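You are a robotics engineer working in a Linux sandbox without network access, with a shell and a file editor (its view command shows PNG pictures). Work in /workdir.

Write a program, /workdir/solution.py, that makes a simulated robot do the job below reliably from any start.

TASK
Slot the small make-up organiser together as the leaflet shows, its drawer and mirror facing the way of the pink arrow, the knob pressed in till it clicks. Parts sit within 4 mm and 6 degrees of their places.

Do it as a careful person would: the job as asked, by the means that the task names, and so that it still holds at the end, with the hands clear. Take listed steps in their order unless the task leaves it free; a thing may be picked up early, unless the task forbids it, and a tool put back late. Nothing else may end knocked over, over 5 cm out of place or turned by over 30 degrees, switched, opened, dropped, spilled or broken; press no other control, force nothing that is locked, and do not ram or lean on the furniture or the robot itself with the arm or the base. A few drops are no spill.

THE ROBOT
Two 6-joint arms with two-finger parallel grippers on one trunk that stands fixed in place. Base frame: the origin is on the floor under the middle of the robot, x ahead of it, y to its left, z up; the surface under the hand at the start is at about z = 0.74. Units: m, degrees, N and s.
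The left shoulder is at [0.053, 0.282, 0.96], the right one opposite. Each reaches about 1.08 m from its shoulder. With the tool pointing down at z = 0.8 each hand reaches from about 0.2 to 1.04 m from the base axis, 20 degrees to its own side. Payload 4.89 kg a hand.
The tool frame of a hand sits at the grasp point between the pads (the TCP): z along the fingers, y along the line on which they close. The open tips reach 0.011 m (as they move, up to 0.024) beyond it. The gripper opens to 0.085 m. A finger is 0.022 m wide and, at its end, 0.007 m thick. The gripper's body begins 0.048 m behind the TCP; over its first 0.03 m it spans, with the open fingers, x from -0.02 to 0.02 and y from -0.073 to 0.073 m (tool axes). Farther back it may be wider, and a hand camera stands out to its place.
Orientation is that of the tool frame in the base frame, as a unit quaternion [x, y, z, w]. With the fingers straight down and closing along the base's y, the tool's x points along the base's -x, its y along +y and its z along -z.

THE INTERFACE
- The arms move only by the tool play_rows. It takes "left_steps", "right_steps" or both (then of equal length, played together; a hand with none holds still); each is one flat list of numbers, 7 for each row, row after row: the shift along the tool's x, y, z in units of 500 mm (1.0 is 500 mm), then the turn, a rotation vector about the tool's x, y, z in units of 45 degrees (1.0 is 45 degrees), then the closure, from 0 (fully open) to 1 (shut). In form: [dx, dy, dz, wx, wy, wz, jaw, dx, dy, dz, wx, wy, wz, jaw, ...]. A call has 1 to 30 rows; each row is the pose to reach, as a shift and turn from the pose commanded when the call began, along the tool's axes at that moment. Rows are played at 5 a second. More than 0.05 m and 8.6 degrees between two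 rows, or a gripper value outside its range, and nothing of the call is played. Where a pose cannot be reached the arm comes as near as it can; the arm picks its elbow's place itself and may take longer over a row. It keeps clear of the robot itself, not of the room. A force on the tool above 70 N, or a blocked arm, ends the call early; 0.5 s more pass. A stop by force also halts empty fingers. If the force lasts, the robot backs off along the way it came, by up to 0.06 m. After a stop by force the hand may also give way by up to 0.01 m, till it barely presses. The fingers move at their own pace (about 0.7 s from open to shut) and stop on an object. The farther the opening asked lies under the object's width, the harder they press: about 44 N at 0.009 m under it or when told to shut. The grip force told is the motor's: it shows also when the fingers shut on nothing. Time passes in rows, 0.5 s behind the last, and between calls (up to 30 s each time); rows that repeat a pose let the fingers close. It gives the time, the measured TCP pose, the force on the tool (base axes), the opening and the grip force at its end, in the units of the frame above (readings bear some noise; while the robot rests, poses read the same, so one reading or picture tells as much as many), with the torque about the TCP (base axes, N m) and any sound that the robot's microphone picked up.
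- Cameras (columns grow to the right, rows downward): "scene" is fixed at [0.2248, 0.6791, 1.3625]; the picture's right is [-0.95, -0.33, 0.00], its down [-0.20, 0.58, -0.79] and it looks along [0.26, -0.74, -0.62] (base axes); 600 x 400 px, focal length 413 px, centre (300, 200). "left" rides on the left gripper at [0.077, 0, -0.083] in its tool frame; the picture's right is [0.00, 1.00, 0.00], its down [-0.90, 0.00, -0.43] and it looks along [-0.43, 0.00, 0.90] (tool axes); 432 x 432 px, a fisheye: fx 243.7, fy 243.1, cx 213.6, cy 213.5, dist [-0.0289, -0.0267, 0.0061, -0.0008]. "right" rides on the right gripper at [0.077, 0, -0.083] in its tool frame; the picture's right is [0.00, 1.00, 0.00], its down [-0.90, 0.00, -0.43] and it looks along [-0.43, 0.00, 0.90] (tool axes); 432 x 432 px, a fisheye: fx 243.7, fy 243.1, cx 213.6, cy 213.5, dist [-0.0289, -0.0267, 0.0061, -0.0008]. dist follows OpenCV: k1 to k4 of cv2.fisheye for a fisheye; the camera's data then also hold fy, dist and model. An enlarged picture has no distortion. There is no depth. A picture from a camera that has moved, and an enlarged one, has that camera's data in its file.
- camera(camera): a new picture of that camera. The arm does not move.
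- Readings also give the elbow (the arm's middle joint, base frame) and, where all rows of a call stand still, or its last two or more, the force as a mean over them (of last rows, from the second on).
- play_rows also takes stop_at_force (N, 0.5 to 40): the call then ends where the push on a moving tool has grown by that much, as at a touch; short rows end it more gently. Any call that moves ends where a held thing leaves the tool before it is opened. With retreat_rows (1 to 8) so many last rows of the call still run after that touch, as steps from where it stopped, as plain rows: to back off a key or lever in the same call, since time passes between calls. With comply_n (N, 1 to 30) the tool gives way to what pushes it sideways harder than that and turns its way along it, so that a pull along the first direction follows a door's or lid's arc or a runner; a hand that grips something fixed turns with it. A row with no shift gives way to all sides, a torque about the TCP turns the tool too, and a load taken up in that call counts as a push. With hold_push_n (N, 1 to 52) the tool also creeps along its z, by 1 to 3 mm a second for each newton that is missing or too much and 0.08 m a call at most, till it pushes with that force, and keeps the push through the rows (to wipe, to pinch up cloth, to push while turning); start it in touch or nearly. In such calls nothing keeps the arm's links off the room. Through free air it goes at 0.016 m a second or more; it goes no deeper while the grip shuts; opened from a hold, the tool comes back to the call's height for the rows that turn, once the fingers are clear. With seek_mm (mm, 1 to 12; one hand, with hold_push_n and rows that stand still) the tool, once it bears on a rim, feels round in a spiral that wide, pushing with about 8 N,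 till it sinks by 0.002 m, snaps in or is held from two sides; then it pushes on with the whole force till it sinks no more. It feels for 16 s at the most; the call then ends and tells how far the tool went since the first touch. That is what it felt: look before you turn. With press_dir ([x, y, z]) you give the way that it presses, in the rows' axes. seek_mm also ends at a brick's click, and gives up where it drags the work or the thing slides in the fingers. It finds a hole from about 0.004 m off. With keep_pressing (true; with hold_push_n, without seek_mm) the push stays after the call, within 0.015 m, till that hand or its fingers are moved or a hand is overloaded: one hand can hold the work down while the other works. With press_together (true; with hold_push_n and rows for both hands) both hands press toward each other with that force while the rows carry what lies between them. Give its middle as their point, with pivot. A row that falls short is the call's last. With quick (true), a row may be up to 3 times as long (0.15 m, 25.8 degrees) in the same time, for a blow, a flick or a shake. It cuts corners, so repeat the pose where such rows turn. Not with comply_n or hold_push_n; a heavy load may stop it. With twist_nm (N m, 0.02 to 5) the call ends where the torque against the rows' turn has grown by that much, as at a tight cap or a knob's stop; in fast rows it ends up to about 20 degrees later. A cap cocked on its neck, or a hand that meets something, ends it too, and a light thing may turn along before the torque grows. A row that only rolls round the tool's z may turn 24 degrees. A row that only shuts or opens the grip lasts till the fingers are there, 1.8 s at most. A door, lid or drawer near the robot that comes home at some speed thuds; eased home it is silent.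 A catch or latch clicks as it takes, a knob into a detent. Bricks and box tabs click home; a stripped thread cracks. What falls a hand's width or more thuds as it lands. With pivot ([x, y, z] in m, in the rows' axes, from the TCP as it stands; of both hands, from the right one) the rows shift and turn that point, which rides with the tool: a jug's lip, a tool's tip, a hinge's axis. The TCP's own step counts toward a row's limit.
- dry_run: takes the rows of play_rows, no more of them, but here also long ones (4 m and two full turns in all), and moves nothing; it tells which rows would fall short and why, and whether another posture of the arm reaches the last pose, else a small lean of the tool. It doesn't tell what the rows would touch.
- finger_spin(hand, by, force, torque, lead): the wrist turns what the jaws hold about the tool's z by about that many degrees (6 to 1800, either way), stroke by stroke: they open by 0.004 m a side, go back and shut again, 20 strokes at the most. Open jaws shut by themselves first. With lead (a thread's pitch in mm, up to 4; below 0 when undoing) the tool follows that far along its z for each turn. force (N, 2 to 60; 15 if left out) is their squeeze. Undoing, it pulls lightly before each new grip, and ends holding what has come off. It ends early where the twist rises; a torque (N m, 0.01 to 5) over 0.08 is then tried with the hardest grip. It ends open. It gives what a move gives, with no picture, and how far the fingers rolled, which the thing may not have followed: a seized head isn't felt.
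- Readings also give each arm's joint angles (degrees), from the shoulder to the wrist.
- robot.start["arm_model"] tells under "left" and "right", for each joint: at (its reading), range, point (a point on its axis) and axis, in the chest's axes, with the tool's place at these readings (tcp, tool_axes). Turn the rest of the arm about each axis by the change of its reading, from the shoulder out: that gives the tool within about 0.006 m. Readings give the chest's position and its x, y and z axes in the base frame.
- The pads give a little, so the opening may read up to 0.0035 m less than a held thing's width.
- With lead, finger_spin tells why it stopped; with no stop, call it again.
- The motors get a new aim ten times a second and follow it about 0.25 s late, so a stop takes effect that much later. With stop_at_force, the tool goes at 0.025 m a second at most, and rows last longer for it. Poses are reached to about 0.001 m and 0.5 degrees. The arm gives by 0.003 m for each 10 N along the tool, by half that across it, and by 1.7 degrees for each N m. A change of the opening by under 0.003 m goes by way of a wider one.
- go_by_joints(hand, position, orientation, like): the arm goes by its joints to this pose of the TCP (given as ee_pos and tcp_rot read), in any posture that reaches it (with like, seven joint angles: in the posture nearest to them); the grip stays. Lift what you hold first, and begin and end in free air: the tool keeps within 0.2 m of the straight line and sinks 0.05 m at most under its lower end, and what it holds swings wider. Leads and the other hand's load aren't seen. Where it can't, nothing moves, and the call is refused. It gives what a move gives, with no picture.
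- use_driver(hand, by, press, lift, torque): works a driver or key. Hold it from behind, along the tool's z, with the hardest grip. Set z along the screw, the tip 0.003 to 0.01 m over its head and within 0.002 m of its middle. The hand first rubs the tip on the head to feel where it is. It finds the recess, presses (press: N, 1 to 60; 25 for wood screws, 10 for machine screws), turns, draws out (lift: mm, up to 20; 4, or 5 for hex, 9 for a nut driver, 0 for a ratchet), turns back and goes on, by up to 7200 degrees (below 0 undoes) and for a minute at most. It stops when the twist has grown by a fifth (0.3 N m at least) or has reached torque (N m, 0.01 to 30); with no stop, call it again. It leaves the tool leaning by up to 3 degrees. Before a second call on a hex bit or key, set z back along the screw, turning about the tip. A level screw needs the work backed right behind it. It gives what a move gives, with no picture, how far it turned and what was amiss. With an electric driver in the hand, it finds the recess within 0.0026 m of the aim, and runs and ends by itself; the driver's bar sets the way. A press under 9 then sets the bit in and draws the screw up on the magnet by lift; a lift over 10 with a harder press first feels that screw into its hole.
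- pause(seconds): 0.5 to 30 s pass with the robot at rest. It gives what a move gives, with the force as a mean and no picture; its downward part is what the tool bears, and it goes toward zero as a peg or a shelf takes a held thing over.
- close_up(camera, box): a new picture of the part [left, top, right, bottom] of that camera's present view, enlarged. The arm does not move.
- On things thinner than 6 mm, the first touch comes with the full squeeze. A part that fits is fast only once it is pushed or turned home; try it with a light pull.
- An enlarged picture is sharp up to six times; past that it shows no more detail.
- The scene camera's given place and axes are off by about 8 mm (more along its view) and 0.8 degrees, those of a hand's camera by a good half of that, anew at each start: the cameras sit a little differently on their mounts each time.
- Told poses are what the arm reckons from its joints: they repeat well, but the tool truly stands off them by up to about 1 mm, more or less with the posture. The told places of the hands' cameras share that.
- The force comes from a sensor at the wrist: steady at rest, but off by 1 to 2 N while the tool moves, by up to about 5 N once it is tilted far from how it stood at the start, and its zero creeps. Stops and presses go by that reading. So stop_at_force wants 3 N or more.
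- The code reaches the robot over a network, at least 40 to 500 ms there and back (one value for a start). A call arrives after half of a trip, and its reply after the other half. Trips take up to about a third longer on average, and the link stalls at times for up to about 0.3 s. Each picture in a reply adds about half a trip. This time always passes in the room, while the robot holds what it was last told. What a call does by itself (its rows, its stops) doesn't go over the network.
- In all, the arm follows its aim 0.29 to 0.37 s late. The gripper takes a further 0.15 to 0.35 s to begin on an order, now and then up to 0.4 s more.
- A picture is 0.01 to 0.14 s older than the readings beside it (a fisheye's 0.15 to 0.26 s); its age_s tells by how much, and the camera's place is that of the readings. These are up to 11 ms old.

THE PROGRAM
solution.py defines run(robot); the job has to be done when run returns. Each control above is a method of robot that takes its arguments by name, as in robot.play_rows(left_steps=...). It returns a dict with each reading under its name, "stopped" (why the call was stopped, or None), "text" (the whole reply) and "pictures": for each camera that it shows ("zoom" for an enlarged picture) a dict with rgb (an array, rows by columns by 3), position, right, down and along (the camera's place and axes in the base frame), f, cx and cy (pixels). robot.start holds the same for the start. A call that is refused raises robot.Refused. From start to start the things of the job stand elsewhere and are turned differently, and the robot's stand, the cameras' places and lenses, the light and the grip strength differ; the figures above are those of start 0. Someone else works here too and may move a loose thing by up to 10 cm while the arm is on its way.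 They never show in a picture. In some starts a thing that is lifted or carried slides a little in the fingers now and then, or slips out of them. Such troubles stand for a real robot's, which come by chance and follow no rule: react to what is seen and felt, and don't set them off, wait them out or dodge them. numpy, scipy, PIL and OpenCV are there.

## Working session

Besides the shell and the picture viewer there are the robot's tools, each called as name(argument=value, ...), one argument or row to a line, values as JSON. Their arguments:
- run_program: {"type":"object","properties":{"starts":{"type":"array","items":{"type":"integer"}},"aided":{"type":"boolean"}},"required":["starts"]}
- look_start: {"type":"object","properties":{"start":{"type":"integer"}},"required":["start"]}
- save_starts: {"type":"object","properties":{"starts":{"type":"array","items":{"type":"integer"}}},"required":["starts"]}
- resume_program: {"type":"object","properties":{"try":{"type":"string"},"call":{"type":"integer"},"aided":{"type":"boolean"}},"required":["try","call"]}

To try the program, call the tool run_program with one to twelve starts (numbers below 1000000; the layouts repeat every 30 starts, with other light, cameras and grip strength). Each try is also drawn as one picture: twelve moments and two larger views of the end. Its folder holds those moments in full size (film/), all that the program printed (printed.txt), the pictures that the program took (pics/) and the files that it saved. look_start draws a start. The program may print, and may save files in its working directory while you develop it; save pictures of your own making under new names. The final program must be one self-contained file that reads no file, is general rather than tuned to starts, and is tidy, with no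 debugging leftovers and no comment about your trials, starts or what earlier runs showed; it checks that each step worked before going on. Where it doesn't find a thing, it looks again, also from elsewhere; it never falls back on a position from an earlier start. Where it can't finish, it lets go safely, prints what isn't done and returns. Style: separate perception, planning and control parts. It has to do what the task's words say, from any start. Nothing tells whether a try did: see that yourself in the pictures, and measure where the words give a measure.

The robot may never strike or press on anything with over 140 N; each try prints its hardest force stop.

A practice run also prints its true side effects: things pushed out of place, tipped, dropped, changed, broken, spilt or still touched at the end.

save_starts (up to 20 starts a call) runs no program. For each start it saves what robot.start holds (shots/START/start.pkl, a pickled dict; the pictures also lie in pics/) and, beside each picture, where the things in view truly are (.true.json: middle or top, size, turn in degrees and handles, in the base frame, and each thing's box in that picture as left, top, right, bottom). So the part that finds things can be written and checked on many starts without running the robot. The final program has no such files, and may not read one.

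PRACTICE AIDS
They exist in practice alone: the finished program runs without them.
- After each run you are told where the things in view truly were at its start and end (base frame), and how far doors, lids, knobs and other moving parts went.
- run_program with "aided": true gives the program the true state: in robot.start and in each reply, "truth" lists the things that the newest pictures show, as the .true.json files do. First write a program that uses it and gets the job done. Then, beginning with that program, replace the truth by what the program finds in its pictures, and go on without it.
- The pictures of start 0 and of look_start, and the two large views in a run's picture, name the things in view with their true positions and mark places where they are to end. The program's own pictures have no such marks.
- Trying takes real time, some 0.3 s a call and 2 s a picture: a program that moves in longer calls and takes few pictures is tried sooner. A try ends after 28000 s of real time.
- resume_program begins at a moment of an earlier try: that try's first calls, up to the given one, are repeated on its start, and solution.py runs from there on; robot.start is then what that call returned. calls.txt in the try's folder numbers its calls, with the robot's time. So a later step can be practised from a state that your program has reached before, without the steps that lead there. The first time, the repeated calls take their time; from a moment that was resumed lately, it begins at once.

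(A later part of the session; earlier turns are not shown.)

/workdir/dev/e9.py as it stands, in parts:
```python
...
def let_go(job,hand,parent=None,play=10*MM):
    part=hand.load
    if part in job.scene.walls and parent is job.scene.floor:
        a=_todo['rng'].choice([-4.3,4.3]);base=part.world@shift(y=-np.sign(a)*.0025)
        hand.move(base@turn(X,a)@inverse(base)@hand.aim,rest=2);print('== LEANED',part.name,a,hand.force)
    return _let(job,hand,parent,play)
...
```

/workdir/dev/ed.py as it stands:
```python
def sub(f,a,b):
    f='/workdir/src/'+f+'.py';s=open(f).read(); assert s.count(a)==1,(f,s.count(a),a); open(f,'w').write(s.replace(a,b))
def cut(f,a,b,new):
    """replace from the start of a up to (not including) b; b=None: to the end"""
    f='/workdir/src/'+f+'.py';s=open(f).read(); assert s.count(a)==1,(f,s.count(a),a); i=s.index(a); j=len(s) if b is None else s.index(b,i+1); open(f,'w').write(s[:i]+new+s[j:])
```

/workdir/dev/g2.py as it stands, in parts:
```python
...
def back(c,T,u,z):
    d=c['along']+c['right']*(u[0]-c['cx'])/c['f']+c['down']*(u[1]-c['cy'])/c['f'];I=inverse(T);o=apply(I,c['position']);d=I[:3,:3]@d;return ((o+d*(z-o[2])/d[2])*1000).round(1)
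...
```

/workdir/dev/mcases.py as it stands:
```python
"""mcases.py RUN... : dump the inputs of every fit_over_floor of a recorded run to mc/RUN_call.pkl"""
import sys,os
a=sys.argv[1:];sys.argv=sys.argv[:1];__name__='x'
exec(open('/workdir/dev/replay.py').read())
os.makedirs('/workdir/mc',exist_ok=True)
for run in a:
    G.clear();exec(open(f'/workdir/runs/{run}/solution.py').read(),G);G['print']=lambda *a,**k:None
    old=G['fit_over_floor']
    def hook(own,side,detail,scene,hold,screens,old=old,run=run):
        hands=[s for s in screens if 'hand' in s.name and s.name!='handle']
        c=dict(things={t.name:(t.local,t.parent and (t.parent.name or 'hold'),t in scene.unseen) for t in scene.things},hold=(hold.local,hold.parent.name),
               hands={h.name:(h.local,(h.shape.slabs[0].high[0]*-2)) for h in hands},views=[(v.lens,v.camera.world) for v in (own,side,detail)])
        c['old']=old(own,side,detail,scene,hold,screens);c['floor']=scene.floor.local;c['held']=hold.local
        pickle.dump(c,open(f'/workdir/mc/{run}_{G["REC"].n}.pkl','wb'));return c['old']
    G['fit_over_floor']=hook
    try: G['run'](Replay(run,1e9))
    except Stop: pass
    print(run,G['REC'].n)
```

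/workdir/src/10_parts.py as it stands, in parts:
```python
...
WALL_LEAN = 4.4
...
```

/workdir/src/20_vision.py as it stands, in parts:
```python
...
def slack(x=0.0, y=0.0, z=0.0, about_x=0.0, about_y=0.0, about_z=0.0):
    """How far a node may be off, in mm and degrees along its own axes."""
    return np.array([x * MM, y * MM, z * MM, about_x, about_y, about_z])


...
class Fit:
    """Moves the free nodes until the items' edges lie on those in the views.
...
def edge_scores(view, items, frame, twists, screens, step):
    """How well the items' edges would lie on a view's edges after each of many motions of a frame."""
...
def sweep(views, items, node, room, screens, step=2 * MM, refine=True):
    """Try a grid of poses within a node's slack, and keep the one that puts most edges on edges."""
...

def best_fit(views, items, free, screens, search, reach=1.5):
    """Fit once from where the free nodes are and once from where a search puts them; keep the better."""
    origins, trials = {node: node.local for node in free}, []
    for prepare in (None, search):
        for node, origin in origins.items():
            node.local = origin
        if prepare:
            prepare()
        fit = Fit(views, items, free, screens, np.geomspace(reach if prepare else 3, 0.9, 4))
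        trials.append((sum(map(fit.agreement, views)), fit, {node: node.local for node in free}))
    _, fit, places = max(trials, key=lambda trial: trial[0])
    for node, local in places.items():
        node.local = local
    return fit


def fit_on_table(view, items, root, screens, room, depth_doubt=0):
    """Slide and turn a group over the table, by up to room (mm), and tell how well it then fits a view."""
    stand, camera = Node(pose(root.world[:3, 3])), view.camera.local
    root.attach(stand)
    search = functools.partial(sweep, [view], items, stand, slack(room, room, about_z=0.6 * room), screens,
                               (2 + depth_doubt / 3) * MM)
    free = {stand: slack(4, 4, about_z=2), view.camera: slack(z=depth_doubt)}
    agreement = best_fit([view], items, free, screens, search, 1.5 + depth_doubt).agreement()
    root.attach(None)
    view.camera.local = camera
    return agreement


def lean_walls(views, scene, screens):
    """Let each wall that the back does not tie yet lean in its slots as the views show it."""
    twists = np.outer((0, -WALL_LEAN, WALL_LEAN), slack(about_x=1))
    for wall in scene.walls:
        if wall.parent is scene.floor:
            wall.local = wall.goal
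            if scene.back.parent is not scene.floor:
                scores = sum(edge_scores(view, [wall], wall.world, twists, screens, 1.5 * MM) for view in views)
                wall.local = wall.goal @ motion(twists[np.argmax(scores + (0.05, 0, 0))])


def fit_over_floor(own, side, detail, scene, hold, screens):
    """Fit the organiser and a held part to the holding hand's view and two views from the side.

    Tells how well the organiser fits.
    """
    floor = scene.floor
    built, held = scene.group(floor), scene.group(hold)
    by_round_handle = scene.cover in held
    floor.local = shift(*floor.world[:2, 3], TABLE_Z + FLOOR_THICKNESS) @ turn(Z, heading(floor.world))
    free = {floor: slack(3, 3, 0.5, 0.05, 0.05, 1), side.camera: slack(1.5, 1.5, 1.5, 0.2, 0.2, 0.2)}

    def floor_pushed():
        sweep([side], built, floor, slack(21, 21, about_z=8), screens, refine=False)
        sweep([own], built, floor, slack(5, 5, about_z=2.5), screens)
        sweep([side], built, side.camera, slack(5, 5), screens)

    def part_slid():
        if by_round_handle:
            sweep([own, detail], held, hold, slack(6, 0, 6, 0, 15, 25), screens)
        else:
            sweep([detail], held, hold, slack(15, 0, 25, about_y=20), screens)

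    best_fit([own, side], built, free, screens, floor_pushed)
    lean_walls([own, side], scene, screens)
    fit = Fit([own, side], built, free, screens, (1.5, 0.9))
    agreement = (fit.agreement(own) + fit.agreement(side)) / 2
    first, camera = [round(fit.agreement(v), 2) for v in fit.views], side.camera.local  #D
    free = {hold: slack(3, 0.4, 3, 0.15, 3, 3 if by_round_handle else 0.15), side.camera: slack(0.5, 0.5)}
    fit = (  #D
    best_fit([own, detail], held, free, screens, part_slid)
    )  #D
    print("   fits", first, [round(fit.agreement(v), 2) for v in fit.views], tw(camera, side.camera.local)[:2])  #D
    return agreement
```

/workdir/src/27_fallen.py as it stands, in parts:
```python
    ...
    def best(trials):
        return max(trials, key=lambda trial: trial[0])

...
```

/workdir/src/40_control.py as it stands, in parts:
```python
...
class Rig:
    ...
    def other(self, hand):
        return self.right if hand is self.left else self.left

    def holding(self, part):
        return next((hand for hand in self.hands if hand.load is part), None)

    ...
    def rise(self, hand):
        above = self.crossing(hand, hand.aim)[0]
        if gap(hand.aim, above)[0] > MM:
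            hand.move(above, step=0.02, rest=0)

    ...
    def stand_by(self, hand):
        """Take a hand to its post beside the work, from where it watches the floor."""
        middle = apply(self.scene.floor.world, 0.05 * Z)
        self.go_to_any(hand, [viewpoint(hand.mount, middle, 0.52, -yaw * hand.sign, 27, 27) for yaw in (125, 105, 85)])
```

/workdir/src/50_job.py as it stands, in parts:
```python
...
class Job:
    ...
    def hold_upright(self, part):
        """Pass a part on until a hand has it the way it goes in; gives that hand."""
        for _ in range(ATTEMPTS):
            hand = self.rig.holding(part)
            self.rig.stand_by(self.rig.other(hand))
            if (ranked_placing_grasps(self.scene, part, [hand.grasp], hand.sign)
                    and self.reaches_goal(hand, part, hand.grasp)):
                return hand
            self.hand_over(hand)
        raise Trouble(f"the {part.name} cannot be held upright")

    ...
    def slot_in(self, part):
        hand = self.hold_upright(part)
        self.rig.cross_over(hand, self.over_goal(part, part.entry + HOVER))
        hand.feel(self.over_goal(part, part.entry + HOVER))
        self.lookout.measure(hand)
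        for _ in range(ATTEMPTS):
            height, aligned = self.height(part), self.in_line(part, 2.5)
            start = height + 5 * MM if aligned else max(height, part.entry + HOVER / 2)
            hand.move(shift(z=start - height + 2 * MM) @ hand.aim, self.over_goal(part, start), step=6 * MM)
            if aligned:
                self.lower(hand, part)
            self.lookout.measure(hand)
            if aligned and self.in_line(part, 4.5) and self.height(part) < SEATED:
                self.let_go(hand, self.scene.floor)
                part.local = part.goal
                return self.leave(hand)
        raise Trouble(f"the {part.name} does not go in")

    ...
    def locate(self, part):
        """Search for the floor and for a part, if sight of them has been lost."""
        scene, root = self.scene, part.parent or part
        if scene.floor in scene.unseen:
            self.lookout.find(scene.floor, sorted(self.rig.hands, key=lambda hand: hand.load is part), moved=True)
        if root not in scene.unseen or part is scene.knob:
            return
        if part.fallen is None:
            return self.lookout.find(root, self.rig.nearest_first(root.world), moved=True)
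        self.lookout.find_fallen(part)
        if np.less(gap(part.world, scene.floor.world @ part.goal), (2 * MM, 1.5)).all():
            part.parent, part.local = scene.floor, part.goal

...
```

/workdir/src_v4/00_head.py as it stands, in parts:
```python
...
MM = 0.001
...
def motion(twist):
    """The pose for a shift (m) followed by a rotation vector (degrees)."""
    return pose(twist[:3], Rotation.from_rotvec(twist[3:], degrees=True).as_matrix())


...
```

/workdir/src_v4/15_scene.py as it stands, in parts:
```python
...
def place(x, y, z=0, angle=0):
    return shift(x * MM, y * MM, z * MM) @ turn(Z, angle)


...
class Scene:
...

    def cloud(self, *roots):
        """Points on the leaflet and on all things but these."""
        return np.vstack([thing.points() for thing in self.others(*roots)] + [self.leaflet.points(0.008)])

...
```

View /workdir/runs/023_start18/film.png

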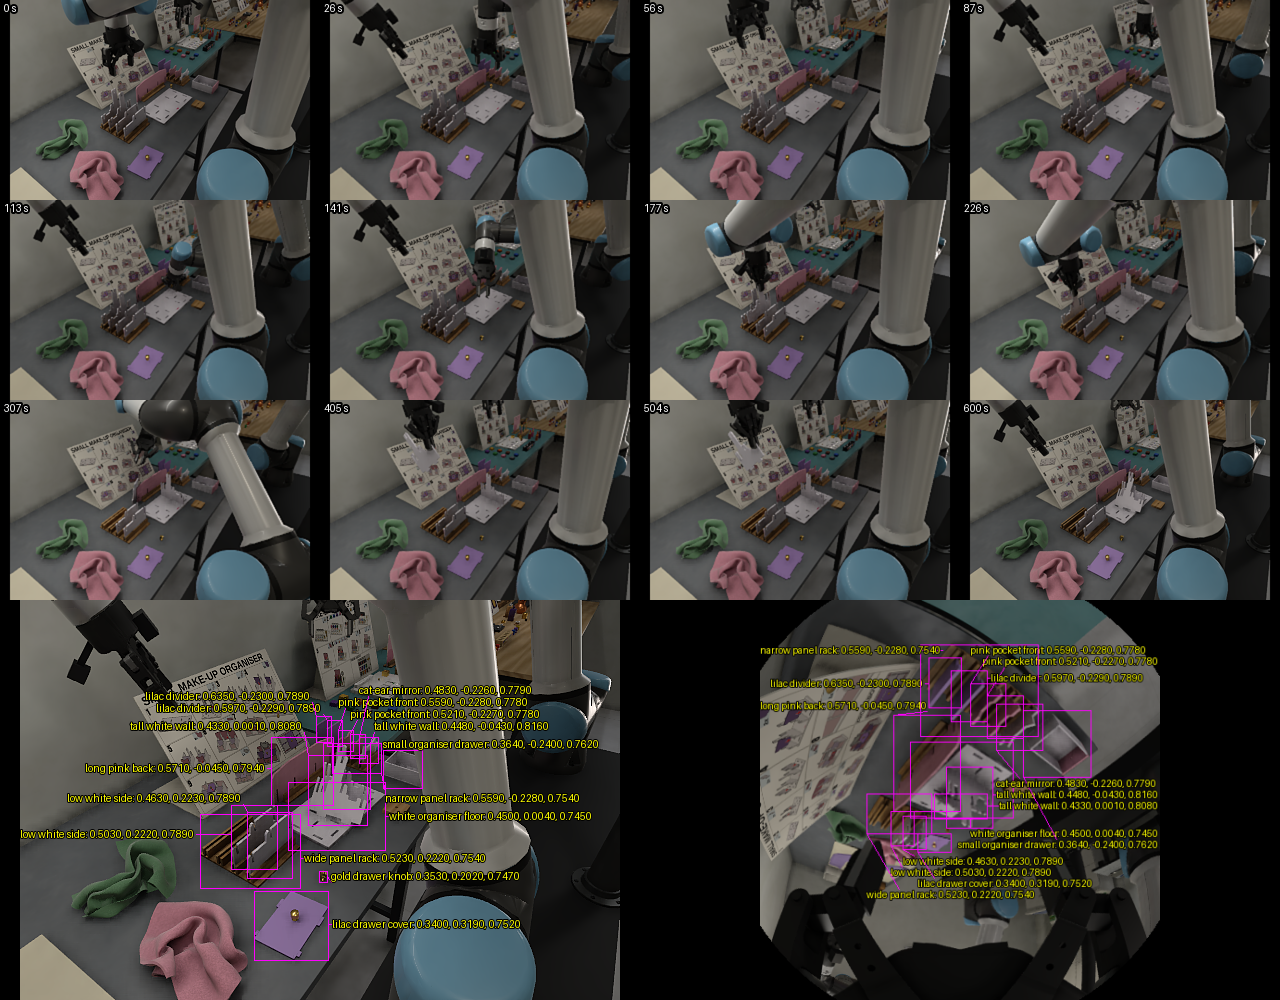

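```bash
cd /workdir && export OMP_NUM_THREADS=1; (python3 dev/mcases.py 023_start18 023_start28 > /tmp/a.txt 2>&1 &  python3 dev/mcases.py 023_start25 > /tmp/b.txt 2>&1; wait); cat /tmp/a.txt /tmp/b.txt; python3 dev/m1.py 023_start18_168 023_start18_188 023_start18_210 023_start18_230; grep -h "LEANED\|measure floor" runs/023_start25/log.txt | sed 's/measure floor.*miss/miss/' | head -40 | cut -c1-120
```

```text
023_start18 286
023_start28 504
023_start25 588
[0.44, 0.37] 023_start18_168 second tall wall old 0.40 new 0.40 [0. 0. 0. 0.] [0] 2s
[0.51, 0.43] 023_start18_188 second tall wall old 0.47 new 0.47 [0. 0. 0. 0.] [0] 1s
[0.57, 0.4] 023_start18_210 second tall wall old 0.49 new 0.49 [0. 0. 0. 0.] [0] 1s
[0.59, 0.44] 023_start18_230 second tall wall old 0.51 new 0.51 [0. 0. 0. 0.] [0] 1s
93 miss [ 2.04 -0.08 33.4  -0.08 -0.09 -0.1 ] []
98 miss [ 0.03 -0.2   1.   -0.06  0.01  0.25] []
99 == LEANED first tall wall 4.3 [ 0.   1.1 -0.7]
116 miss [-0.06 -0.22 34.08  0.29  0.33 -0.46] [0]
121 miss [ 2.55 -0.21  3.47 -0.09  0.13 -0.1 ] [0]
125 miss [ 0.67  0.25 20.23 -0.01  0.21 -0.11] [0]
136 miss [ 2.71 -0.37  3.41 -0.1   0.19 -0.07] [0]
140 miss [-3.53  0.58 18.34  0.11  0.06 -0.03] [4]
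144 miss [-0.52  0.63 19.82  0.14  0.08  0.03] [4]
149 miss [ 0.23 -0.44  0.78 -0.18  0.02 -0.03] [4]
150 == LEANED second tall wall -4.3 [-0.4 -0.9 -0.9]
169 miss [ 1.01  0.83 33.08  0.27 -0.1  -0.04] [4, -4]
174 miss [ 0.01 -0.1   0.    0.35 -0.01 -0.14] [4, -4]
175 == LEANED first low side -4.3 [-0.1 -1.3 -0.3]
194 miss [ 1.84  0.36 33.73  0.37  0.03 -0.26] [4, -4, -4]
199 miss [ 0.16 -0.08  0.11  0.07  0.04  0.22] [4, -4, 0]
200 == LEANED second low side 4.3 [ 0.7 -0.4  0.2]
219 miss [  2.     0.24 110.99  -0.03   0.54  -0.01] [4, -4, 0, 0]
225 miss [-0.72 -0.21 -0.76 -0.06  0.79  0.12] [4, 0, 0, 0]
242 miss [ -0.46  -0.26 110.83  -0.34  -0.18  -0.01] [4, 0, 0, 0]
248 miss [0.22 0.32 0.43 0.14 0.03 0.11] [0, 0, 0, 0]
266 miss [-0.36  0.87 88.44 -0.07  0.05 -0.36] [0, 0, 0, 0]
272 miss [ 0.26  0.03  0.18 -0.04 -0.26  0.19] [0, 0, 0, 0]
290 miss [-0.06  0.07 88.82 -0.   -0.75  0.05] [0, 0, 0, 0]
296 miss [-1.15 -0.14 -0.06  0.02  1.1  -0.03] [0, 0, 0, 0]
315 miss [ -2.1   -0.2  101.59   0.2    0.09   0.  ] [0, 0, 0, 0]
321 miss [-0.9   0.05 -0.95 -0.1   0.04  0.01] [0, 0, 0, 0]
454 miss [  0.42   0.42 164.35   0.1   -0.35  -0.17] [0, 0, 0, 0]
460 miss [ 0.72  0.72  0.28  0.07 -0.64  0.23] [0, 0, 0, 0]
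484 miss [-153.22    0.78   17.2     0.27   -1.26    0.13] [0, 0, 0, 0]
549 miss [ -0.08  -1.56 131.07  -0.06 -21.     0.13] [0, 0, 0, 0]
555 miss [-0.34  0.2   0.18 -0.    0.09 -0.09] [0, 0, 0, 0]
576 miss [ 1.55  0.75 74.31 -0.12 -0.19 -0.29] [0, 0, 0, 0]
581 miss [ 0.6   0.19 -0.22  0.18 -0.35  0.14] [0, 0, 0, 0]
```

View /workdir/pics/m.png

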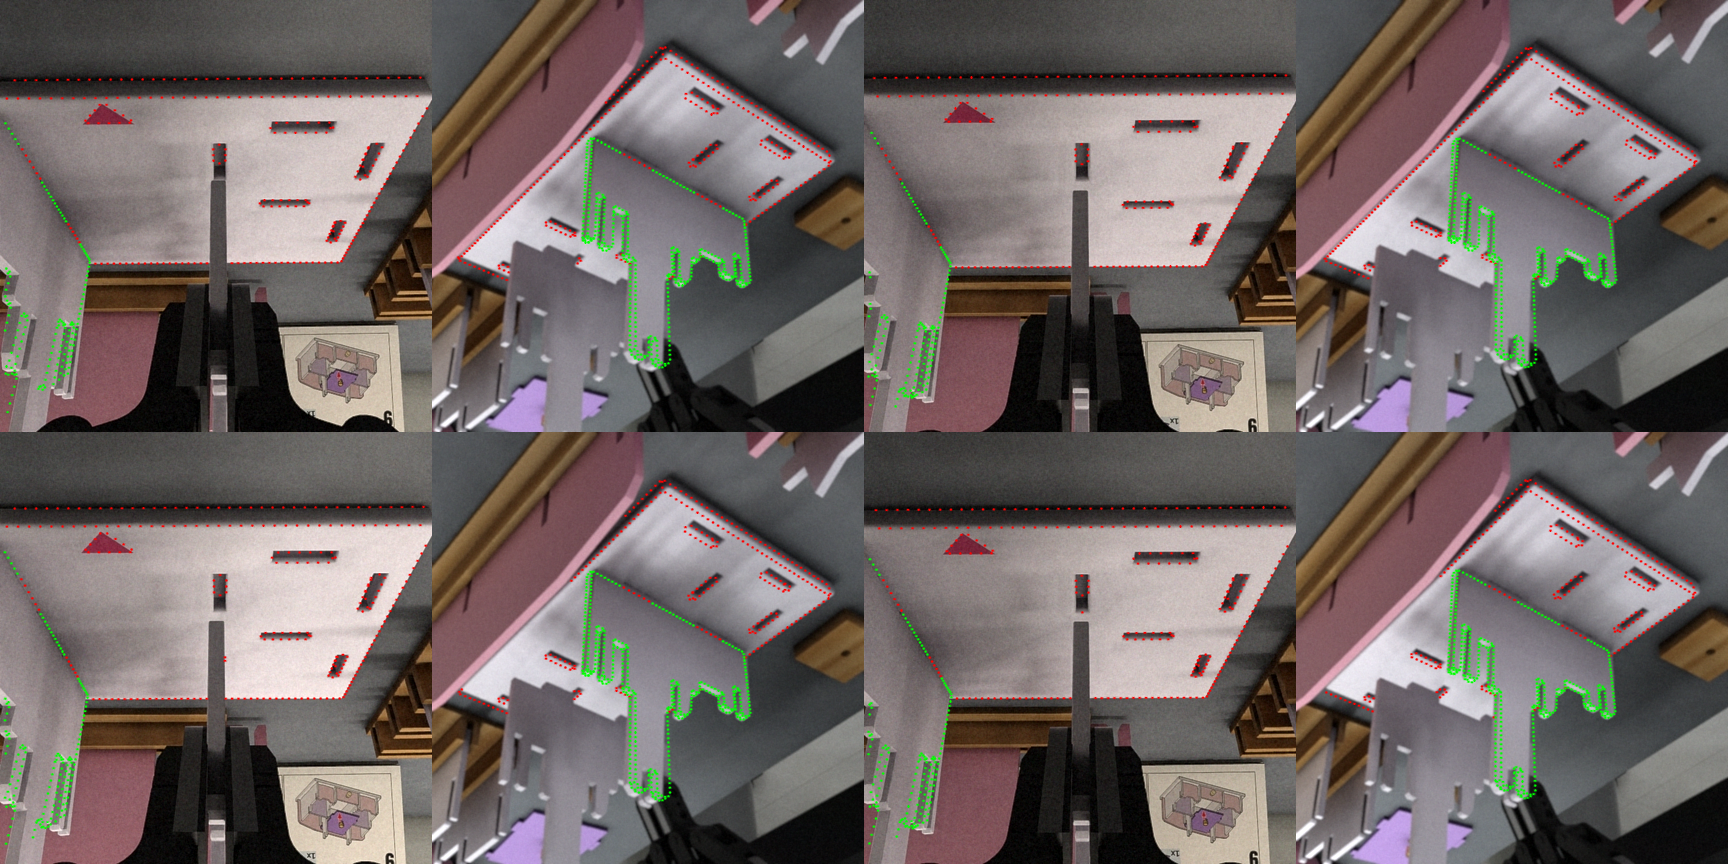

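```bash
cd /workdir && export OMP_NUM_THREADS=1; python3 - <<'E'
exec(open('dev/ed.py').read())
cut('20_vision','def best_fit(','        for node, origin in origins.items():','''def best_fit(views, items, free, screens, *searches, reach=1.5):
    """Fit from where the free nodes are and from where each of some searches puts them; keep the best."""
    origins, trials = {node: node.local for node in free}, []
    for prepare in (None, *searches):
''')
sub('20_vision','search, 1.5 + depth_doubt)','search, reach=1.5 + depth_doubt)')
cut('20_vision','def lean_walls(','def fit_over_floor(','''def lean_walls(views, walls, screens):
    """Let each of some walls stand upright or lean in its slots, as the views show it."""
    twists = np.outer((0, -WALL_LEAN, WALL_LEAN), slack(about_x=1))
    for wall in walls:
        wall.local = wall.goal
        scores = sum(edge_scores(view, [wall], wall.world, twists, screens, 1.5 * MM) for view in views)
        wall.local = wall.goal @ motion(twists[np.argmax(scores + (0.05, 0, 0))])


''')
sub('20_vision','''    free = {floor: slack(3, 3, 0.5, 0.05, 0.05, 1), side.camera: slack(1.5, 1.5, 1.5, 0.2, 0.2, 0.2)}
''','''    free = {floor: slack(3, 3, 0.5, 0.05, 0.05, 1), side.camera: slack(1.5, 1.5, 1.5, 0.2, 0.2, 0.2),
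            **{wall: slack(about_x=0.1) for wall in scene.loose_walls()}}

    def walls_tipped():
        Fit([own, side], [floor], free, screens)
        lean_walls([own, side], scene.loose_walls(), screens)
''')
sub('20_vision','''        sweep([side], built, side.camera, slack(5, 5), screens)
''','''        sweep([side], built, side.camera, slack(5, 5), screens)

    def both():
        floor_pushed()
        walls_tipped()
''')
sub('20_vision','''    best_fit([own, side], built, free, screens, floor_pushed)
    lean_walls([own, side], scene, screens)
    fit = Fit([own, side], built, free, screens, (1.5, 0.9))
''','''    fit = best_fit([own, side], built, free, screens, floor_pushed, *(walls_tipped, both) * bool(scene.loose_walls()))
''')
sub('15_scene','''    def cloud(self''','''    def loose_walls(self):
        """The walls that stand on the floor while the back does not tie them yet."""
        return [wall for wall in self.walls if wall.parent is self.floor and self.back.parent is not self.floor]

    def seat(self, part):
        """Note that a part is in its place. The back draws the walls upright."""
        for each in [part, *self.walls] if part is self.back else [part]:
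            each.parent, each.local = self.floor, each.goal

    def cloud(self''')
sub('50_job','''                self.let_go(hand, self.scene.floor)
                part.local = part.goal
''','''                self.let_go(hand, self.scene.floor)
                self.scene.seat(part)
''')
sub('50_job','''            part.parent, part.local = scene.floor, part.goal''','''            scene.seat(part)''')
sub('50_job','''            hand = self.rig.holding(part)
            self.rig.stand_by(self.rig.other(hand))
''','''            hand = self.rig.holding(part)
            self.rig.rise(hand)
            self.rig.stand_by(self.rig.other(hand))
''')
E
(python3 dev/mcases.py 023_start29 >/dev/null; python3 dev/m1.py '023_start29_*' '019_start8_1*' > /tmp/a.txt) & python3 dev/m1.py '023_start18_*' '023_start25_*' '023_start28_*' '022_start17_*'; wait; cat /tmp/a.txt
```

```text
[0.74, 0.75] 023_start18_100 first tall wall old 0.74 new 0.75 [-0.02 -0.01  0.03  0.  ] [] 1s
[0.79, 0.76] 023_start18_104 first tall wall old 0.78 new 0.77 [-0.01 -0.01 -0.    0.01] [] 1s
[0.74, 0.69] 023_start18_109 first tall wall old 0.72 new 0.72 [ 0.01 -0.   -0.02  0.  ] [] 1s
[0.57, 0.69] 023_start18_168 second tall wall old 0.40 new 0.63 [ 0.08 -0.51  0.04 -0.22] [-4] 3s
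[0.61, 0.71] 023_start18_188 second tall wall old 0.47 new 0.66 [ 0.28 -0.7   0.34 -0.19] [-4] 3s
[0.58, 0.72] 023_start18_210 second tall wall old 0.49 new 0.65 [ 0.63 -1.43  0.94 -0.2 ] [-4] 3s
[0.59, 0.7] 023_start18_230 second tall wall old 0.51 new 0.65 [ 0.56 -1.26  0.86 -0.23] [-4] 3s
[0.63, 0.72] 023_start18_252 second tall wall old 0.45 new 0.68 [ 0.4  -1.01  0.56 -0.19] [-4] 3s
[0.62, 0.71] 023_start18_272 second tall wall old 0.48 new 0.67 [ 0.56 -1.31  0.87 -0.23] [-4] 3s
[0.77, 0.84] 023_start25_93 first tall wall old 0.81 new 0.80 [-0.01  0.02  0.   -0.02] [] 1s
[0.73, 0.82] 023_start25_98 first tall wall old 0.78 new 0.78 [-0.    0.   -0.01 -0.01] [] 1s
[0.75, 0.83] 023_start25_116 second tall wall old 0.59 new 0.79 [ 0.02 -0.02  0.05 -0.01] [4] 3s
[0.82, 0.81] 023_start25_121 second tall wall old 0.63 new 0.81 [-0.01 -0.    0.03  0.01] [4] 3s
[0.79, 0.8] 023_start25_125 second tall wall old 0.62 new 0.79 [ 0.01 -0.    0.04  0.01] [4] 3s
[0.8, 0.81] 023_start25_136 second tall wall old 0.62 new 0.80 [-0.    0.    0.04  0.01] [4] 3s
[0.77, 0.81] 023_start25_140 second tall wall old 0.79 new 0.79 [ 0.01 -0.01  0.01 -0.01] [4] 3s
[0.76, 0.81] 023_start25_144 second tall wall old 0.78 new 0.78 [ 0.   -0.02 -0.   -0.02] [4] 3s
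[0.77, 0.83] 023_start25_149 second tall wall old 0.79 new 0.80 [ 0.   -0.02  0.01 -0.02] [4] 3s
[0.83, 0.81] 023_start25_169 first low side old 0.81 new 0.82 [-0.    0.1  -0.13 -0.02] [4, -4] 3s
[0.8, 0.77] 023_start25_174 first low side old 0.78 new 0.78 [-0.    0.1  -0.12 -0.01] [4, -4] 3s
[0.77, 0.77] 023_start25_194 second low side old 0.76 new 0.77 [ 0.02  0.06 -0.14 -0.  ] [4, -4, -4] 3s
[0.67, 0.76] 023_start25_199 second low side old 0.67 new 0.71 [ 0.05  0.09 -0.15 -0.02] [4, -4, 0] 4s
[0.89, 0.83] 023_start25_219 first divider old 0.86 new 0.86 [-0.03 -0.   -0.04 -0.  ] [4, -4, 0, 0] 4s
[0.76, 0.83] 023_start25_225 first divider old 0.80 new 0.80 [-0.01  0.   -0.24  0.03] [4, 0, 0, 0] 4s
[0.79, 0.83] 023_start25_242 second divider old 0.81 new 0.81 [-0.02  0.   -0.08  0.  ] [4, 0, 0, 0] 5s
[0.72, 0.83] 023_start25_248 second divider old 0.75 new 0.77 [-0.09  0.    0.   -0.02] [0, 0, 0, 0] 4s
[0.85, 0.84] 023_start25_266 first pocket front old 0.83 new 0.84 [-0.05  0.03 -0.08  0.  ] [0, 0, 0, 0] 4s
[0.79, 0.84] 023_start25_272 first pocket front old 0.83 new 0.81 [-0.05  0.05 -0.05  0.05] [0, 0, 0, 0] 4s
[0.88, 0.84] 023_start25_290 second pocket front old 0.86 new 0.86 [-0.02 -0.03 -0.05  0.03] [0, 0, 0, 0] 4s
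[0.76, 0.85] 023_start25_296 second pocket front old 0.80 new 0.80 [-0.02 -0.05 -0.05  0.03] [0, 0, 0, 0] 4s
[0.83, 0.75] 023_start25_315 back old 0.79 new 0.79 [ 0.08 -0.09 -0.26 -0.01] [0, 0, 0, 0] 5s
[0.77, 0.82] 023_start25_321 back old 0.79 new 0.80 [ 0.01 -0.05 -0.09 -0.02] [0, 0, 0, 0] 5s
[0.84, 0.84] 023_start25_454 drawer old 0.84 new 0.84 [-0.    0.05 -0.21  0.  ] [0, 0, 0, 0] 2s
[0.81, 0.85] 023_start25_460 drawer old 0.83 new 0.83 [-0.04 -0.04 -0.02  0.05] [0, 0, 0, 0] 2s
[0.69, 0.82] 023_start25_484 knob old 0.76 new 0.76 [-0.    0.09 -0.06  0.01] [0, 0, 0, 0] 2s
[0.74, 0.81] 023_start25_549 cover old 0.78 new 0.77 [-0.    0.07 -0.09 -0.05] [0, 0, 0, 0] 3s
[0.77, 0.83] 023_start25_555 cover old 0.80 new 0.80 [ 0.01  0.01 -0.05 -0.01] [0, 0, 0, 0] 2s
[0.82, 0.84] 023_start25_576 mirror old 0.82 new 0.83 [-0.04 -0.01 -0.12  0.02] [0, 0, 0, 0] 2s
[0.81, 0.85] 023_start25_581 mirror old 0.84 new 0.83 [-0.01  0.01 -0.06  0.02] [0, 0, 0, 0] 2s
[0.82, 0.75] 023_start28_129 second tall wall old 0.79 new 0.79 [-0.   -0.   -0.03 -0.  ] [0] 3s
[0.79, 0.77] 023_start28_133 second tall wall old 0.78 new 0.78 [-0.01 -0.   -0.05 -0.  ] [0] 2s
[0.84, 0.77] 023_start28_138 second tall wall old 0.81 new 0.81 [-0.    0.   -0.06  0.  ] [0] 3s
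[0.7, 0.82] 023_start28_158 first low side old 0.76 new 0.76 [ 0.    0.14 -0.21 -0.03] [0, -4] 3s
[0.69, 0.73] 023_start28_163 first low side old 0.71 new 0.71 [-0.08  0.13 -0.24 -0.01] [0, -4] 3s
[0.72, 0.79] 023_start28_183 second low side old 0.77 new 0.75 [ 0.01  0.05 -0.07 -0.  ] [0, -4, 0] 3s
[0.75, 0.78] 023_start28_188 second low side old 0.77 new 0.76 [ 0.04  0.05 -0.1  -0.04] [0, -4, 0] 3s
[0.85, 0.85] 023_start28_208 first divider old 0.85 new 0.85 [-0.02 -0.   -0.08 -0.02] [0, -4, 0, 0] 4s
[0.73, 0.87] 023_start28_219 first divider old 0.79 new 0.80 [-0.   -0.01 -0.18 -0.01] [0, 0, 0, 0] 4s
[0.84, 0.86] 023_start28_223 first divider old 0.84 new 0.85 [-0.05 -0.06 -0.3  -0.04] [0, 0, 0, 0] 4s
[0.83, 0.86] 023_start28_229 first divider old 0.85 new 0.84 [-0.01  0.   -0.06 -0.04] [0, 0, 0, 0] 4s
[0.87, 0.88] 023_start28_246 second divider old 0.88 new 0.87 [ 0.01  0.03  0.02 -0.02] [0, 0, 0, 0] 4s
[0.88, 0.87] 023_start28_250 second divider old 0.87 new 0.88 [ 0.01  0.03 -0.04 -0.02] [0, 0, 0, 0] 4s
[0.83, 0.87] 023_start28_256 second divider old 0.85 new 0.85 [-0.02 -0.01 -0.02  0.01] [0, 0, 0, 0] 4s
[0.9, 0.88] 023_start28_274 first pocket front old 0.89 new 0.89 [-0.07 -0.04 -0.17 -0.05] [0, 0, 0, 0] 4s
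[0.81, 0.87] 023_start28_280 first pocket front old 0.84 new 0.84 [-0.02 -0.04 -0.06 -0.06] [0, 0, 0, 0] 4s
[0.86, 0.88] 023_start28_298 second pocket front old 0.86 new 0.87 [-0.03  0.09 -0.18 -0.06] [0, 0, 0, 0] 4s
[0.89, 0.89] 023_start28_302 second pocket front old 0.88 new 0.89 [-0.04  0.11 -0.23 -0.07] [0, 0, 0, 0] 4s
[0.82, 0.89] 023_start28_308 second pocket front old 0.86 new 0.86 [-0.02  0.06 -0.07 -0.03] [0, 0, 0, 0] 4s
[0.82, 0.85] 023_start28_325 back old 0.83 new 0.84 [-0.02 -0.   -0.14 -0.02] [0, 0, 0, 0] 5s
[0.82, 0.87] 023_start28_331 back old 0.83 new 0.84 [-0.07 -0.15 -0.26  0.04] [0, 0, 0, 0] 5s
[0.65, 0.9] 023_start28_351 drawer old 0.77 new 0.77 [ 0.01  0.03 -0.13  0.01] [0, 0, 0, 0] 2s
[0.84, 0.9] 023_start28_357 drawer old 0.86 new 0.87 [-0.01  0.02 -0.04 -0.01] [0, 0, 0, 0] 2s
[0.76, 0.83] 023_start28_381 knob old 0.80 new 0.79 [-0.02  0.04 -0.06  0.02] [0, 0, 0, 0] 2s
[0.75, 0.89] 023_start28_464 cover old 0.82 new 0.82 [-0.01 -0.02  0.06 -0.04] [0, 0, 0, 0] 3s
[0.77, 0.89] 023_start28_468 cover old 0.82 new 0.83 [-0.01 -0.01  0.06 -0.03] [0, 0, 0, 0] 3s
[0.76, 0.9] 023_start28_474 cover old 0.84 new 0.83 [-0.05  0.02 -0.08 -0.04] [0, 0, 0, 0] 3s
[0.73, 0.9] 023_start28_492 mirror old 0.81 new 0.82 [-0.05  0.05 -0.1  -0.02] [0, 0, 0, 0] 2s
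[0.78, 0.88] 023_start28_497 mirror old 0.84 new 0.83 [-0.    0.06 -0.   -0.03] [0, 0, 0, 0] 2s
[0.73, 0.75] 022_start17_98 first tall wall old 0.74 new 0.74 [0. 0. 0. 0.] [] 1s
[0.73, 0.69] 022_start17_103 first tall wall old 0.71 new 0.71 [0. 0. 0. 0.] [] 1s
[0.75, 0.72] 022_start17_120 second tall wall old 0.72 new 0.74 [-0.    0.02  0.    0.02] [0] 3s
[0.76, 0.71] 022_start17_125 second tall wall old 0.74 new 0.74 [-0. -0. -0. -0.] [0] 3s
[0.67, 0.74] 022_start17_143 first low side old 0.71 new 0.71 [ 0.01  0.01 -0.02 -0.  ] [0, 0] 3s
[0.85, 0.71] 022_start17_147 first low side old 0.78 new 0.78 [ 0.01 -0.07  0.07  0.02] [0, 0] 3s
[0.89, 0.72] 022_start17_152 first low side old 0.80 new 0.80 [ 0.02 -0.05  0.07  0.01] [0, 0] 3s
[0.56, 0.72] 022_start17_170 second low side old 0.64 new 0.64 [ 0.01  0.03 -0.04 -0.01] [0, 0, 0] 3s
[0.59, 0.72] 022_start17_175 second low side old 0.65 new 0.66 [-0.01  0.03 -0.02  0.01] [0, 0, 0] 3s
[0.83, 0.73] 022_start17_225 first divider old 0.55 new 0.78 [-0.03  0.25  0.74  0.05] [0, 4, 0, -4] 4s
[0.83, 0.73] 022_start17_243 first divider old 0.50 new 0.78 [-0.68  0.55  0.81  0.25] [0, 4, 0, -4] 4s
[0.85, 0.72] 022_start17_261 first divider old 0.54 new 0.79 [-0.08  0.17  0.75  0.02] [0, 4, 0, -4] 4s
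[0.86, 0.73] 022_start17_287 first divider old 0.46 new 0.80 [-0.06  0.07  0.68 -0.12] [0, 4, 0, -4] 4s
[0.84, 0.71] 022_start17_307 first divider old 0.53 new 0.78 [-0.89  0.39  0.85  0.1 ] [0, 4, 0, -4] 4s
[0.69, 0.83] 023_start29_100 first tall wall old 0.77 new 0.76 [-0.    0.01  0.02 -0.01] [] 1s
[0.71, 0.76] 023_start29_105 first tall wall old 0.75 new 0.73 [-0.01  0.   -0.   -0.  ] [] 1s
[0.83, 0.67] 023_start29_123 second tall wall old 0.64 new 0.75 [ 0.05 -0.04  0.07 -0.04] [-4] 3s
[0.86, 0.43] 023_start29_132 second tall wall old 0.63 new 0.65 [0.09 0.03 0.02 0.03] [-4] 3s
[0.86, 0.63] 023_start29_136 second tall wall old 0.64 new 0.74 [ 0.05 -0.02  0.08 -0.02] [-4] 3s
[0.82, 0.6] 023_start29_141 second tall wall old 0.67 new 0.71 [ 0.05 -0.03  0.07 -0.02] [-4] 3s
[0.58, 0.69] 023_start29_161 first low side old 0.64 new 0.63 [ 0.04  0.17 -0.22 -0.1 ] [-4, 4] 3s
[0.65, 0.72] 023_start29_166 first low side old 0.67 new 0.69 [-0.04  0.01 -0.25  0.04] [-4, 4] 3s
[0.7, 0.81] 023_start29_237 second low side old 0.74 new 0.75 [-0.01  0.03 -0.01  0.03] [-4, 4, 0] 3s
[0.67, 0.77] 023_start29_242 second low side old 0.71 new 0.72 [-0.03  0.05 -0.04  0.03] [-4, 4, 0] 3s
[0.84, 0.83] 023_start29_260 first divider old 0.83 new 0.84 [ 0.01 -0.01 -0.06  0.01] [-4, 4, 0, 0] 4s
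[0.83, 0.82] 023_start29_266 first divider old 0.82 new 0.83 [ 0.01 -0.01 -0.11  0.01] [-4, 4, 0, 0] 4s
[0.83, 0.83] 023_start29_283 second divider old 0.83 new 0.83 [-0.04 -0.   -0.21 -0.  ] [-4, 4, 0, 0] 4s
[0.87, 0.82] 023_start29_289 second divider old 0.85 new 0.85 [ 0.01 -0.04  0.04  0.02] [-4, 4, 0, 0] 4s
[0.87, 0.82] 023_start29_307 first pocket front old 0.84 new 0.85 [-0.05  0.06 -0.17  0.04] [-4, 4, 0, 0] 4s
[0.82, 0.82] 023_start29_313 first pocket front old 0.81 new 0.82 [-0.07  0.04 -0.14  0.05] [-4, 4, 0, 0] 4s
[0.75, 0.84] 023_start29_331 second pocket front old 0.80 new 0.80 [-0.05  0.01 -0.16  0.01] [-4, 4, 0, 0] 4s
[0.71, 0.84] 023_start29_337 second pocket front old 0.76 new 0.78 [-0.05 -0.13  0.01  0.07] [-4, 4, 0, 0] 4s
[0.85, 0.73] 023_start29_357 back old 0.78 new 0.79 [ 0.06 -0.06 -0.17 -0.01] [-4, 4, 0, 0] 5s
[0.76, 0.67] 023_start29_368 back old 0.70 new 0.71 [-0.08 -0.15 -0.19 -0.08] [0, 0, 0, 0] 5s
[0.82, 0.73] 023_start29_373 back old 0.78 new 0.78 [ 0.03 -0.12 -0.13 -0.05] [0, 0, 0, 0] 5s
[0.71, 0.88] 023_start29_395 drawer old 0.79 new 0.80 [ 0.01 -0.08  0.04  0.04] [0, 0, 0, 0] 2s
[0.85, 0.87] 023_start29_401 drawer old 0.86 new 0.86 [-0.01 -0.01 -0.04  0.02] [0, 0, 0, 0] 2s
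[0.65, 0.86] 023_start29_427 knob old 0.76 new 0.76 [-0.03  0.06 -0.04  0.03] [0, 0, 0, 0] 2s
[0.75, 0.84] 023_start29_536 cover old 0.81 new 0.80 [ 0.05 -0.07 -0.08 -0.05] [0, 0, 0, 0] 3s
[0.78, 0.77] 023_start29_548 cover old 0.79 new 0.78 [ 0.04 -0.04 -0.07  0.  ] [0, 0, 0, 0] 3s
[0.77, 0.84] 023_start29_552 cover old 0.81 new 0.81 [ 0.03 -0.06 -0.04 -0.03] [0, 0, 0, 0] 3s
[0.79, 0.85] 023_start29_556 cover old 0.82 new 0.82 [ 0.04 -0.05 -0.07 -0.03] [0, 0, 0, 0] 3s
[0.8, 0.86] 023_start29_562 cover old 0.82 new 0.83 [-0.01  0.04 -0.1   0.03] [0, 0, 0, 0] 2s
[0.78, 0.91] 023_start29_582 mirror old 0.84 new 0.84 [-0.02  0.   -0.04  0.01] [0, 0, 0, 0] 2s
[0.75, 0.88] 023_start29_587 mirror old 0.82 new 0.82 [ 0.    0.03 -0.03  0.02] [0, 0, 0, 0] 2s
[0.74, 0.8] 019_start8_104 first tall wall old 0.77 new 0.77 [0. 0. 0. 0.] [] 1s
[0.65, 0.85] 019_start8_121 second tall wall old 0.73 new 0.75 [ 0.03 -0.02  0.07 -0.01] [0] 3s
[0.73, 0.8] 019_start8_132 second tall wall old 0.78 new 0.77 [0.02 0.03 0.02 0.03] [0] 3s
[0.8, 0.87] 019_start8_150 first low side old 0.83 new 0.83 [ 0.01 -0.02  0.04  0.01] [0, 0] 3s
[0.85, 0.86] 019_start8_154 first low side old 0.84 new 0.85 [ 0.01 -0.05  0.04  0.03] [0, 0] 3s
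[0.75, 0.81] 019_start8_159 first low side old 0.70 new 0.78 [-0.01 -0.07  0.03  0.06] [0, 4] 3s
[0.56, 0.82] 019_start8_178 second low side old 0.64 new 0.69 [ 0.12 -0.26  0.34 -0.03] [0, 4, 0] 3s
[0.57, 0.81] 019_start8_182 second low side old 0.61 new 0.69 [ 0.09 -0.08  0.22  0.03] [0, 4, 0] 3s
[0.55, 0.83] 019_start8_187 second low side old 0.64 new 0.69 [ 0.15 -0.42  0.44 -0.11] [0, 4, 0] 3s
```

```bash
cd /workdir && awk '/next: second tall/{f=1} /next: first low/{f=0} /next: back/{f=1} /next: drawer/{f=0} /next: cover/{f=1} /next: mirror/{f=0} f' runs/023_start29/log.txt | grep -v "  dry\|between\|knocked" | cut -c1-190
```

```text
109 == checkpoint call 109 t=176.1 next: second tall wall
112 track wide rack 0.82 [ 0.19  0.24 -0.11]
112 in rack 0.73 0.83
116 grip left 0.0 0.0047 [ 0.2 -0.1  0.8] [ 0.07  0.43 -0.09 -0.04 -0.16 -0.13]
123    fits [0.81, 0.48] [0.34, 0.86] [0.17 0.38]
123 measure floor [ 0.32 -0.11 -0.44  0.21] part [-3.57 -0.42 -3.87 -0.16  0.13  0.12] miss [-2.32  0.57 29.52 -0.01 -0.08 -0.25] [0]
125 down [ 0.5  -0.03  4.72 -0.01 -0.08  0.21] True [0.1 0.4 1.1]
126 rub ["left joints allow a turn about the tool's z of: [200.0, -140.0]"] [ 0.7 -0.1  3.7]
126 rubbed [ 1.31 -0.94  4.67 -0.24 -0.2   0.21]
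127 down [ 0.45  0.56  4.67  0.11 -0.19 -0.13] True [ 0.2 -0.2  0.7]
128 rub ["left joints allow a turn about the tool's z of: [200.0, -140.0]"] [ 0.  -0.1  5.4]
128 rubbed [ 0.07  0.82 -3.28  0.22 -0.08 -0.13]
129 down [ 0.18  0.8  -3.28  0.33 -0.07 -0.13] True [-0.1 -0.1  0.9]
132    fits [0.77, 0.48] [0.34, 0.85] [-0.12  0.24]
132 measure floor [-0.48  2.46  0.35 -0.59] part [-0.2  -0.22 -0.11 -0.06  0.29  0.09] miss [-2.92  0.08 -3.74  0.27  0.22  0.54] [0]
136    fits [0.8, 0.48] [0.25, 0.88] [-0.52  0.35]
136 measure floor [-0.15  0.08 -0.11 -0.09] part [ 1.08 -0.17  0.91 -0.07 -0.15 -0.05] miss [ 0.77  0.44 22.04  0.2  -0.04  0.01] [0]
138 down [-0.38 -0.02 -2.52  0.2   0.07  0.01] True [ 0.3 -0.1  0.4]
141    fits [0.82, 0.51] [0.36, 0.84] [-1.41  0.36]
141 measure floor [-0.2   1.14  0.28 -0.33] part [ 0.51  0.32 -0.01  0.19  0.08 -0.06] miss [-1.25  0.1  -2.81  0.39  0.15  0.27] [0]
142 == LEANED second tall wall 4.3 [0.2 0.6 0. ]
340 == checkpoint call 340 t=649.4 next: back
346 track long rack 0.73 [ 0.71  0.37 -0.01]
346 in rack 0.4 0.9
350 grip left 0.0 0.0047 [ 0.  -0.5  0.7] [ 0.07 -0.04 -0.29 -0.04 -0.16  0.03]
357    fits [0.84, 0.71] [0.02, 0.91] [-0.56 -0.2 ]
357 measure floor [-0.   -0.56  0.99  0.15] part [-1.58 -0.27 -0.24 -0.02  0.12 -0.04] miss [ -0.93   0.68 101.42  -0.21   0.02   0.03] [-4, 4, 0, 0]
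359 down [ 1.09 -0.42 41.01 -0.2  -0.3  -0.04] True [0.6 0.2 0.8]
360 rub ["left joints allow a turn about the tool's z of: [110.0, -230.0]"] [-0.5  0.2  6.2]
360 rubbed [ 1.19  0.27 40.91  0.05 -0.37 -0.04]
361 down [ 0.27  0.02 41.02  0.28  0.04  0.03] True [-0.1 -0.1  1.9]
362 rub ["left joints allow a turn about the tool's z of: [110.0, -230.0]"] [-0.9  0.1  5.2]
362 rubbed [ 0.27  0.22 40.72  0.04 -0.05  0.03]
363 down [-0.54  0.06 41.12  0.28  0.04  0.03] True [ 1.3 -0.2  2.5]
364 rub ["left joints allow a turn about the tool's z of: [110.0, -230.0]"] [ 0.9 -0.1  4. ]
364 rubbed [-0.78 -0.31 41.03  0.11  0.2   0.03]
365 down [ 0.73 -0.28 40.72 -0.04 -0.13  0.03] True [0.  0.5 1.5]
368    fits [0.76, 0.65] [0.03, 0.84] [-0.16 -0.01]
368 measure floor [ 0.15 -0.53 -0.6  -0.08] part [ 1.8  -0.11  0.37 -0.06 -0.35 -0.04] miss [ 2.26  0.11 41.74 -0.05 -0.53  0.07] [0, 0, 0, 0]
370 down [ 0.04 -0.41  0.24 -0.08  0.12  0.07] True [0.2 0.3 0.6]
373    fits [0.81, 0.74] [0.03, 0.93] [-0.19 -0.12]
373 measure floor [ 0.   -0.22  0.25  0.04] part [-0.08  0.09  0.04  0.06  0.02  0.04] miss [-0.   -0.1  -0.01 -0.06  0.12  0.07] [0, 0, 0, 0]
446 == checkpoint call 446 t=859.2 next: cover
456 track cover 0.72 [-1.37  0.29 -0.17]
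460 grip right 0.0 0.0148 [0.4 0.2 1. ] [-0.4  -0.06 -0.03  0.29 -0.21  0.29]
463 == DROPPED cover
464 Trying again: the cover has slipped out of the fingers.
483 fallen [331] True 0.73 0.25 [229.7 230.7 759.8 yaw -112.8 tilt 154.6]
486 picking left 79 [228.1 230.0 766.7 yaw -21.7 tilt 12.0] [[ 0.    0.5   0.87]
 [-0.   -1.71 -6.91]]
493 grip left 2.4813265404573723 0.0796 [0.3 0.2 1.1] [ 0.38  0.65 -0.15  0.08 -0.09 -0.01]
501 handover left 5 [481.2 26.0 1018.2 yaw 64.8 tilt 59.9] [459.6 -27.7 1040.6 yaw 155.0 tilt 60.1] [[ 0.   -1.    0.  ]
 [ 3.2  59.51  2.5 ]]
504 load [0.74, 0.94] [ 0.39 -0.51 -0.16 -0.02 -0.82  0.1 ] [ 0.17 -0.38 -0.2 ]
507 taken 0.0047 [-0.2  1.4 -0.3] [-0.6   0.45  0.19  0.05  0.12 -0.15]
519 handover right 15 [453.6 -30.5 1044.2 yaw -24.8 tilt 45.3] [485.1 30.3 1016.7 yaw 155.2 tilt 44.7] [[ 0.    0.   -1.  ]
 [-0.   -8.5  31.07]]
522 load [0.84, 0.74] [ 3.93 -0.75 -0.15 -0.03 -0.07  3.68] [ 0.55 -0.06  0.41]
525 taken 0.0148 [-0.4  0.2  0.3] [ 0.07 -0.39 -0.19 -0.08  0.03  0.11]
536    fits [0.76, 0.85] [0.85, 0.39] [0.08 0.08]
536 measure floor [-1.1   0.76  0.1   0.15] part [-0.29 -0.34  0.06 -0.07  0.23  0.19] miss [  0.44  -2.12 129.93  -0.32 -20.74   0.05] [0, 0, 0, 0]
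539 down [-0.23  0.69  5.73 -0.14 -3.11  0.04] True [-1.5 -0.3  1.5]
540 lift off [ 0.06 -0.01  0.04]
541 down [ 0.57 -0.35  5.54  0.01 -2.78  0.12] True [0.  0.4 0.6]
542 lift off [ 0.06  0.   -0.01]
543 down [ 0.62 -0.28  5.52  0.05 -1.56  0.04] True [ 0.4 -0.3  0.8]
544 lift off [ 0.04 -0.04  0.  ]
545 down [ 2.16 -1.2   5.57  0.24 -2.36 -0.12] True [0.2 0.4 0.9]
548    fits [0.8, 0.77] [0.92, 0.93] [0.23 0.18]
548 measure floor [ 2.14 -1.06  0.13 -0.57] part [ 1.57 -0.17  0.4  -0.04 -5.04 -0.02] miss [ 1.6  -0.33  5.9   0.27 -7.43  0.41] [0, 0, 0, 0]
552    fits [0.79, 0.84] [0.77, 0.52] [0.31 0.02]
552 measure floor [-0.02  0.22 -0.31  0.28] part [-0.37 -0.03 -0.18 -0.1   0.42 -0.09] miss [  3.32  -1.83 117.31  -0.07 -18.22  -0.4 ] [0, 0, 0, 0]
556    fits [0.79, 0.84] [0.73, 0.56] [0.02 0.01]
556 measure floor [-0.01  0.05  0.19  0.04] part [-0.05  0.02  0.   -0.02  0.03  0.04] miss [  1.22  -1.09 116.92   0.07 -19.58   0.14] [0, 0, 0, 0]
559 down [ 0.03  0.27  0.42 -0.07  0.4  -0.19] True [ 0.4 -0.5  1.5]
562    fits [0.78, 0.86] [0.91, 0.86] [ 0.05 -0.31]
562 measure floor [ 0.26  0.13  0.73 -0.2 ] part [ 0.47  0.09  0.23  0.05 -0.53  0.09] miss [ 0.33  0.12 -0.1   0.1  -0.05  0.09] [0, 0, 0, 0]
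```

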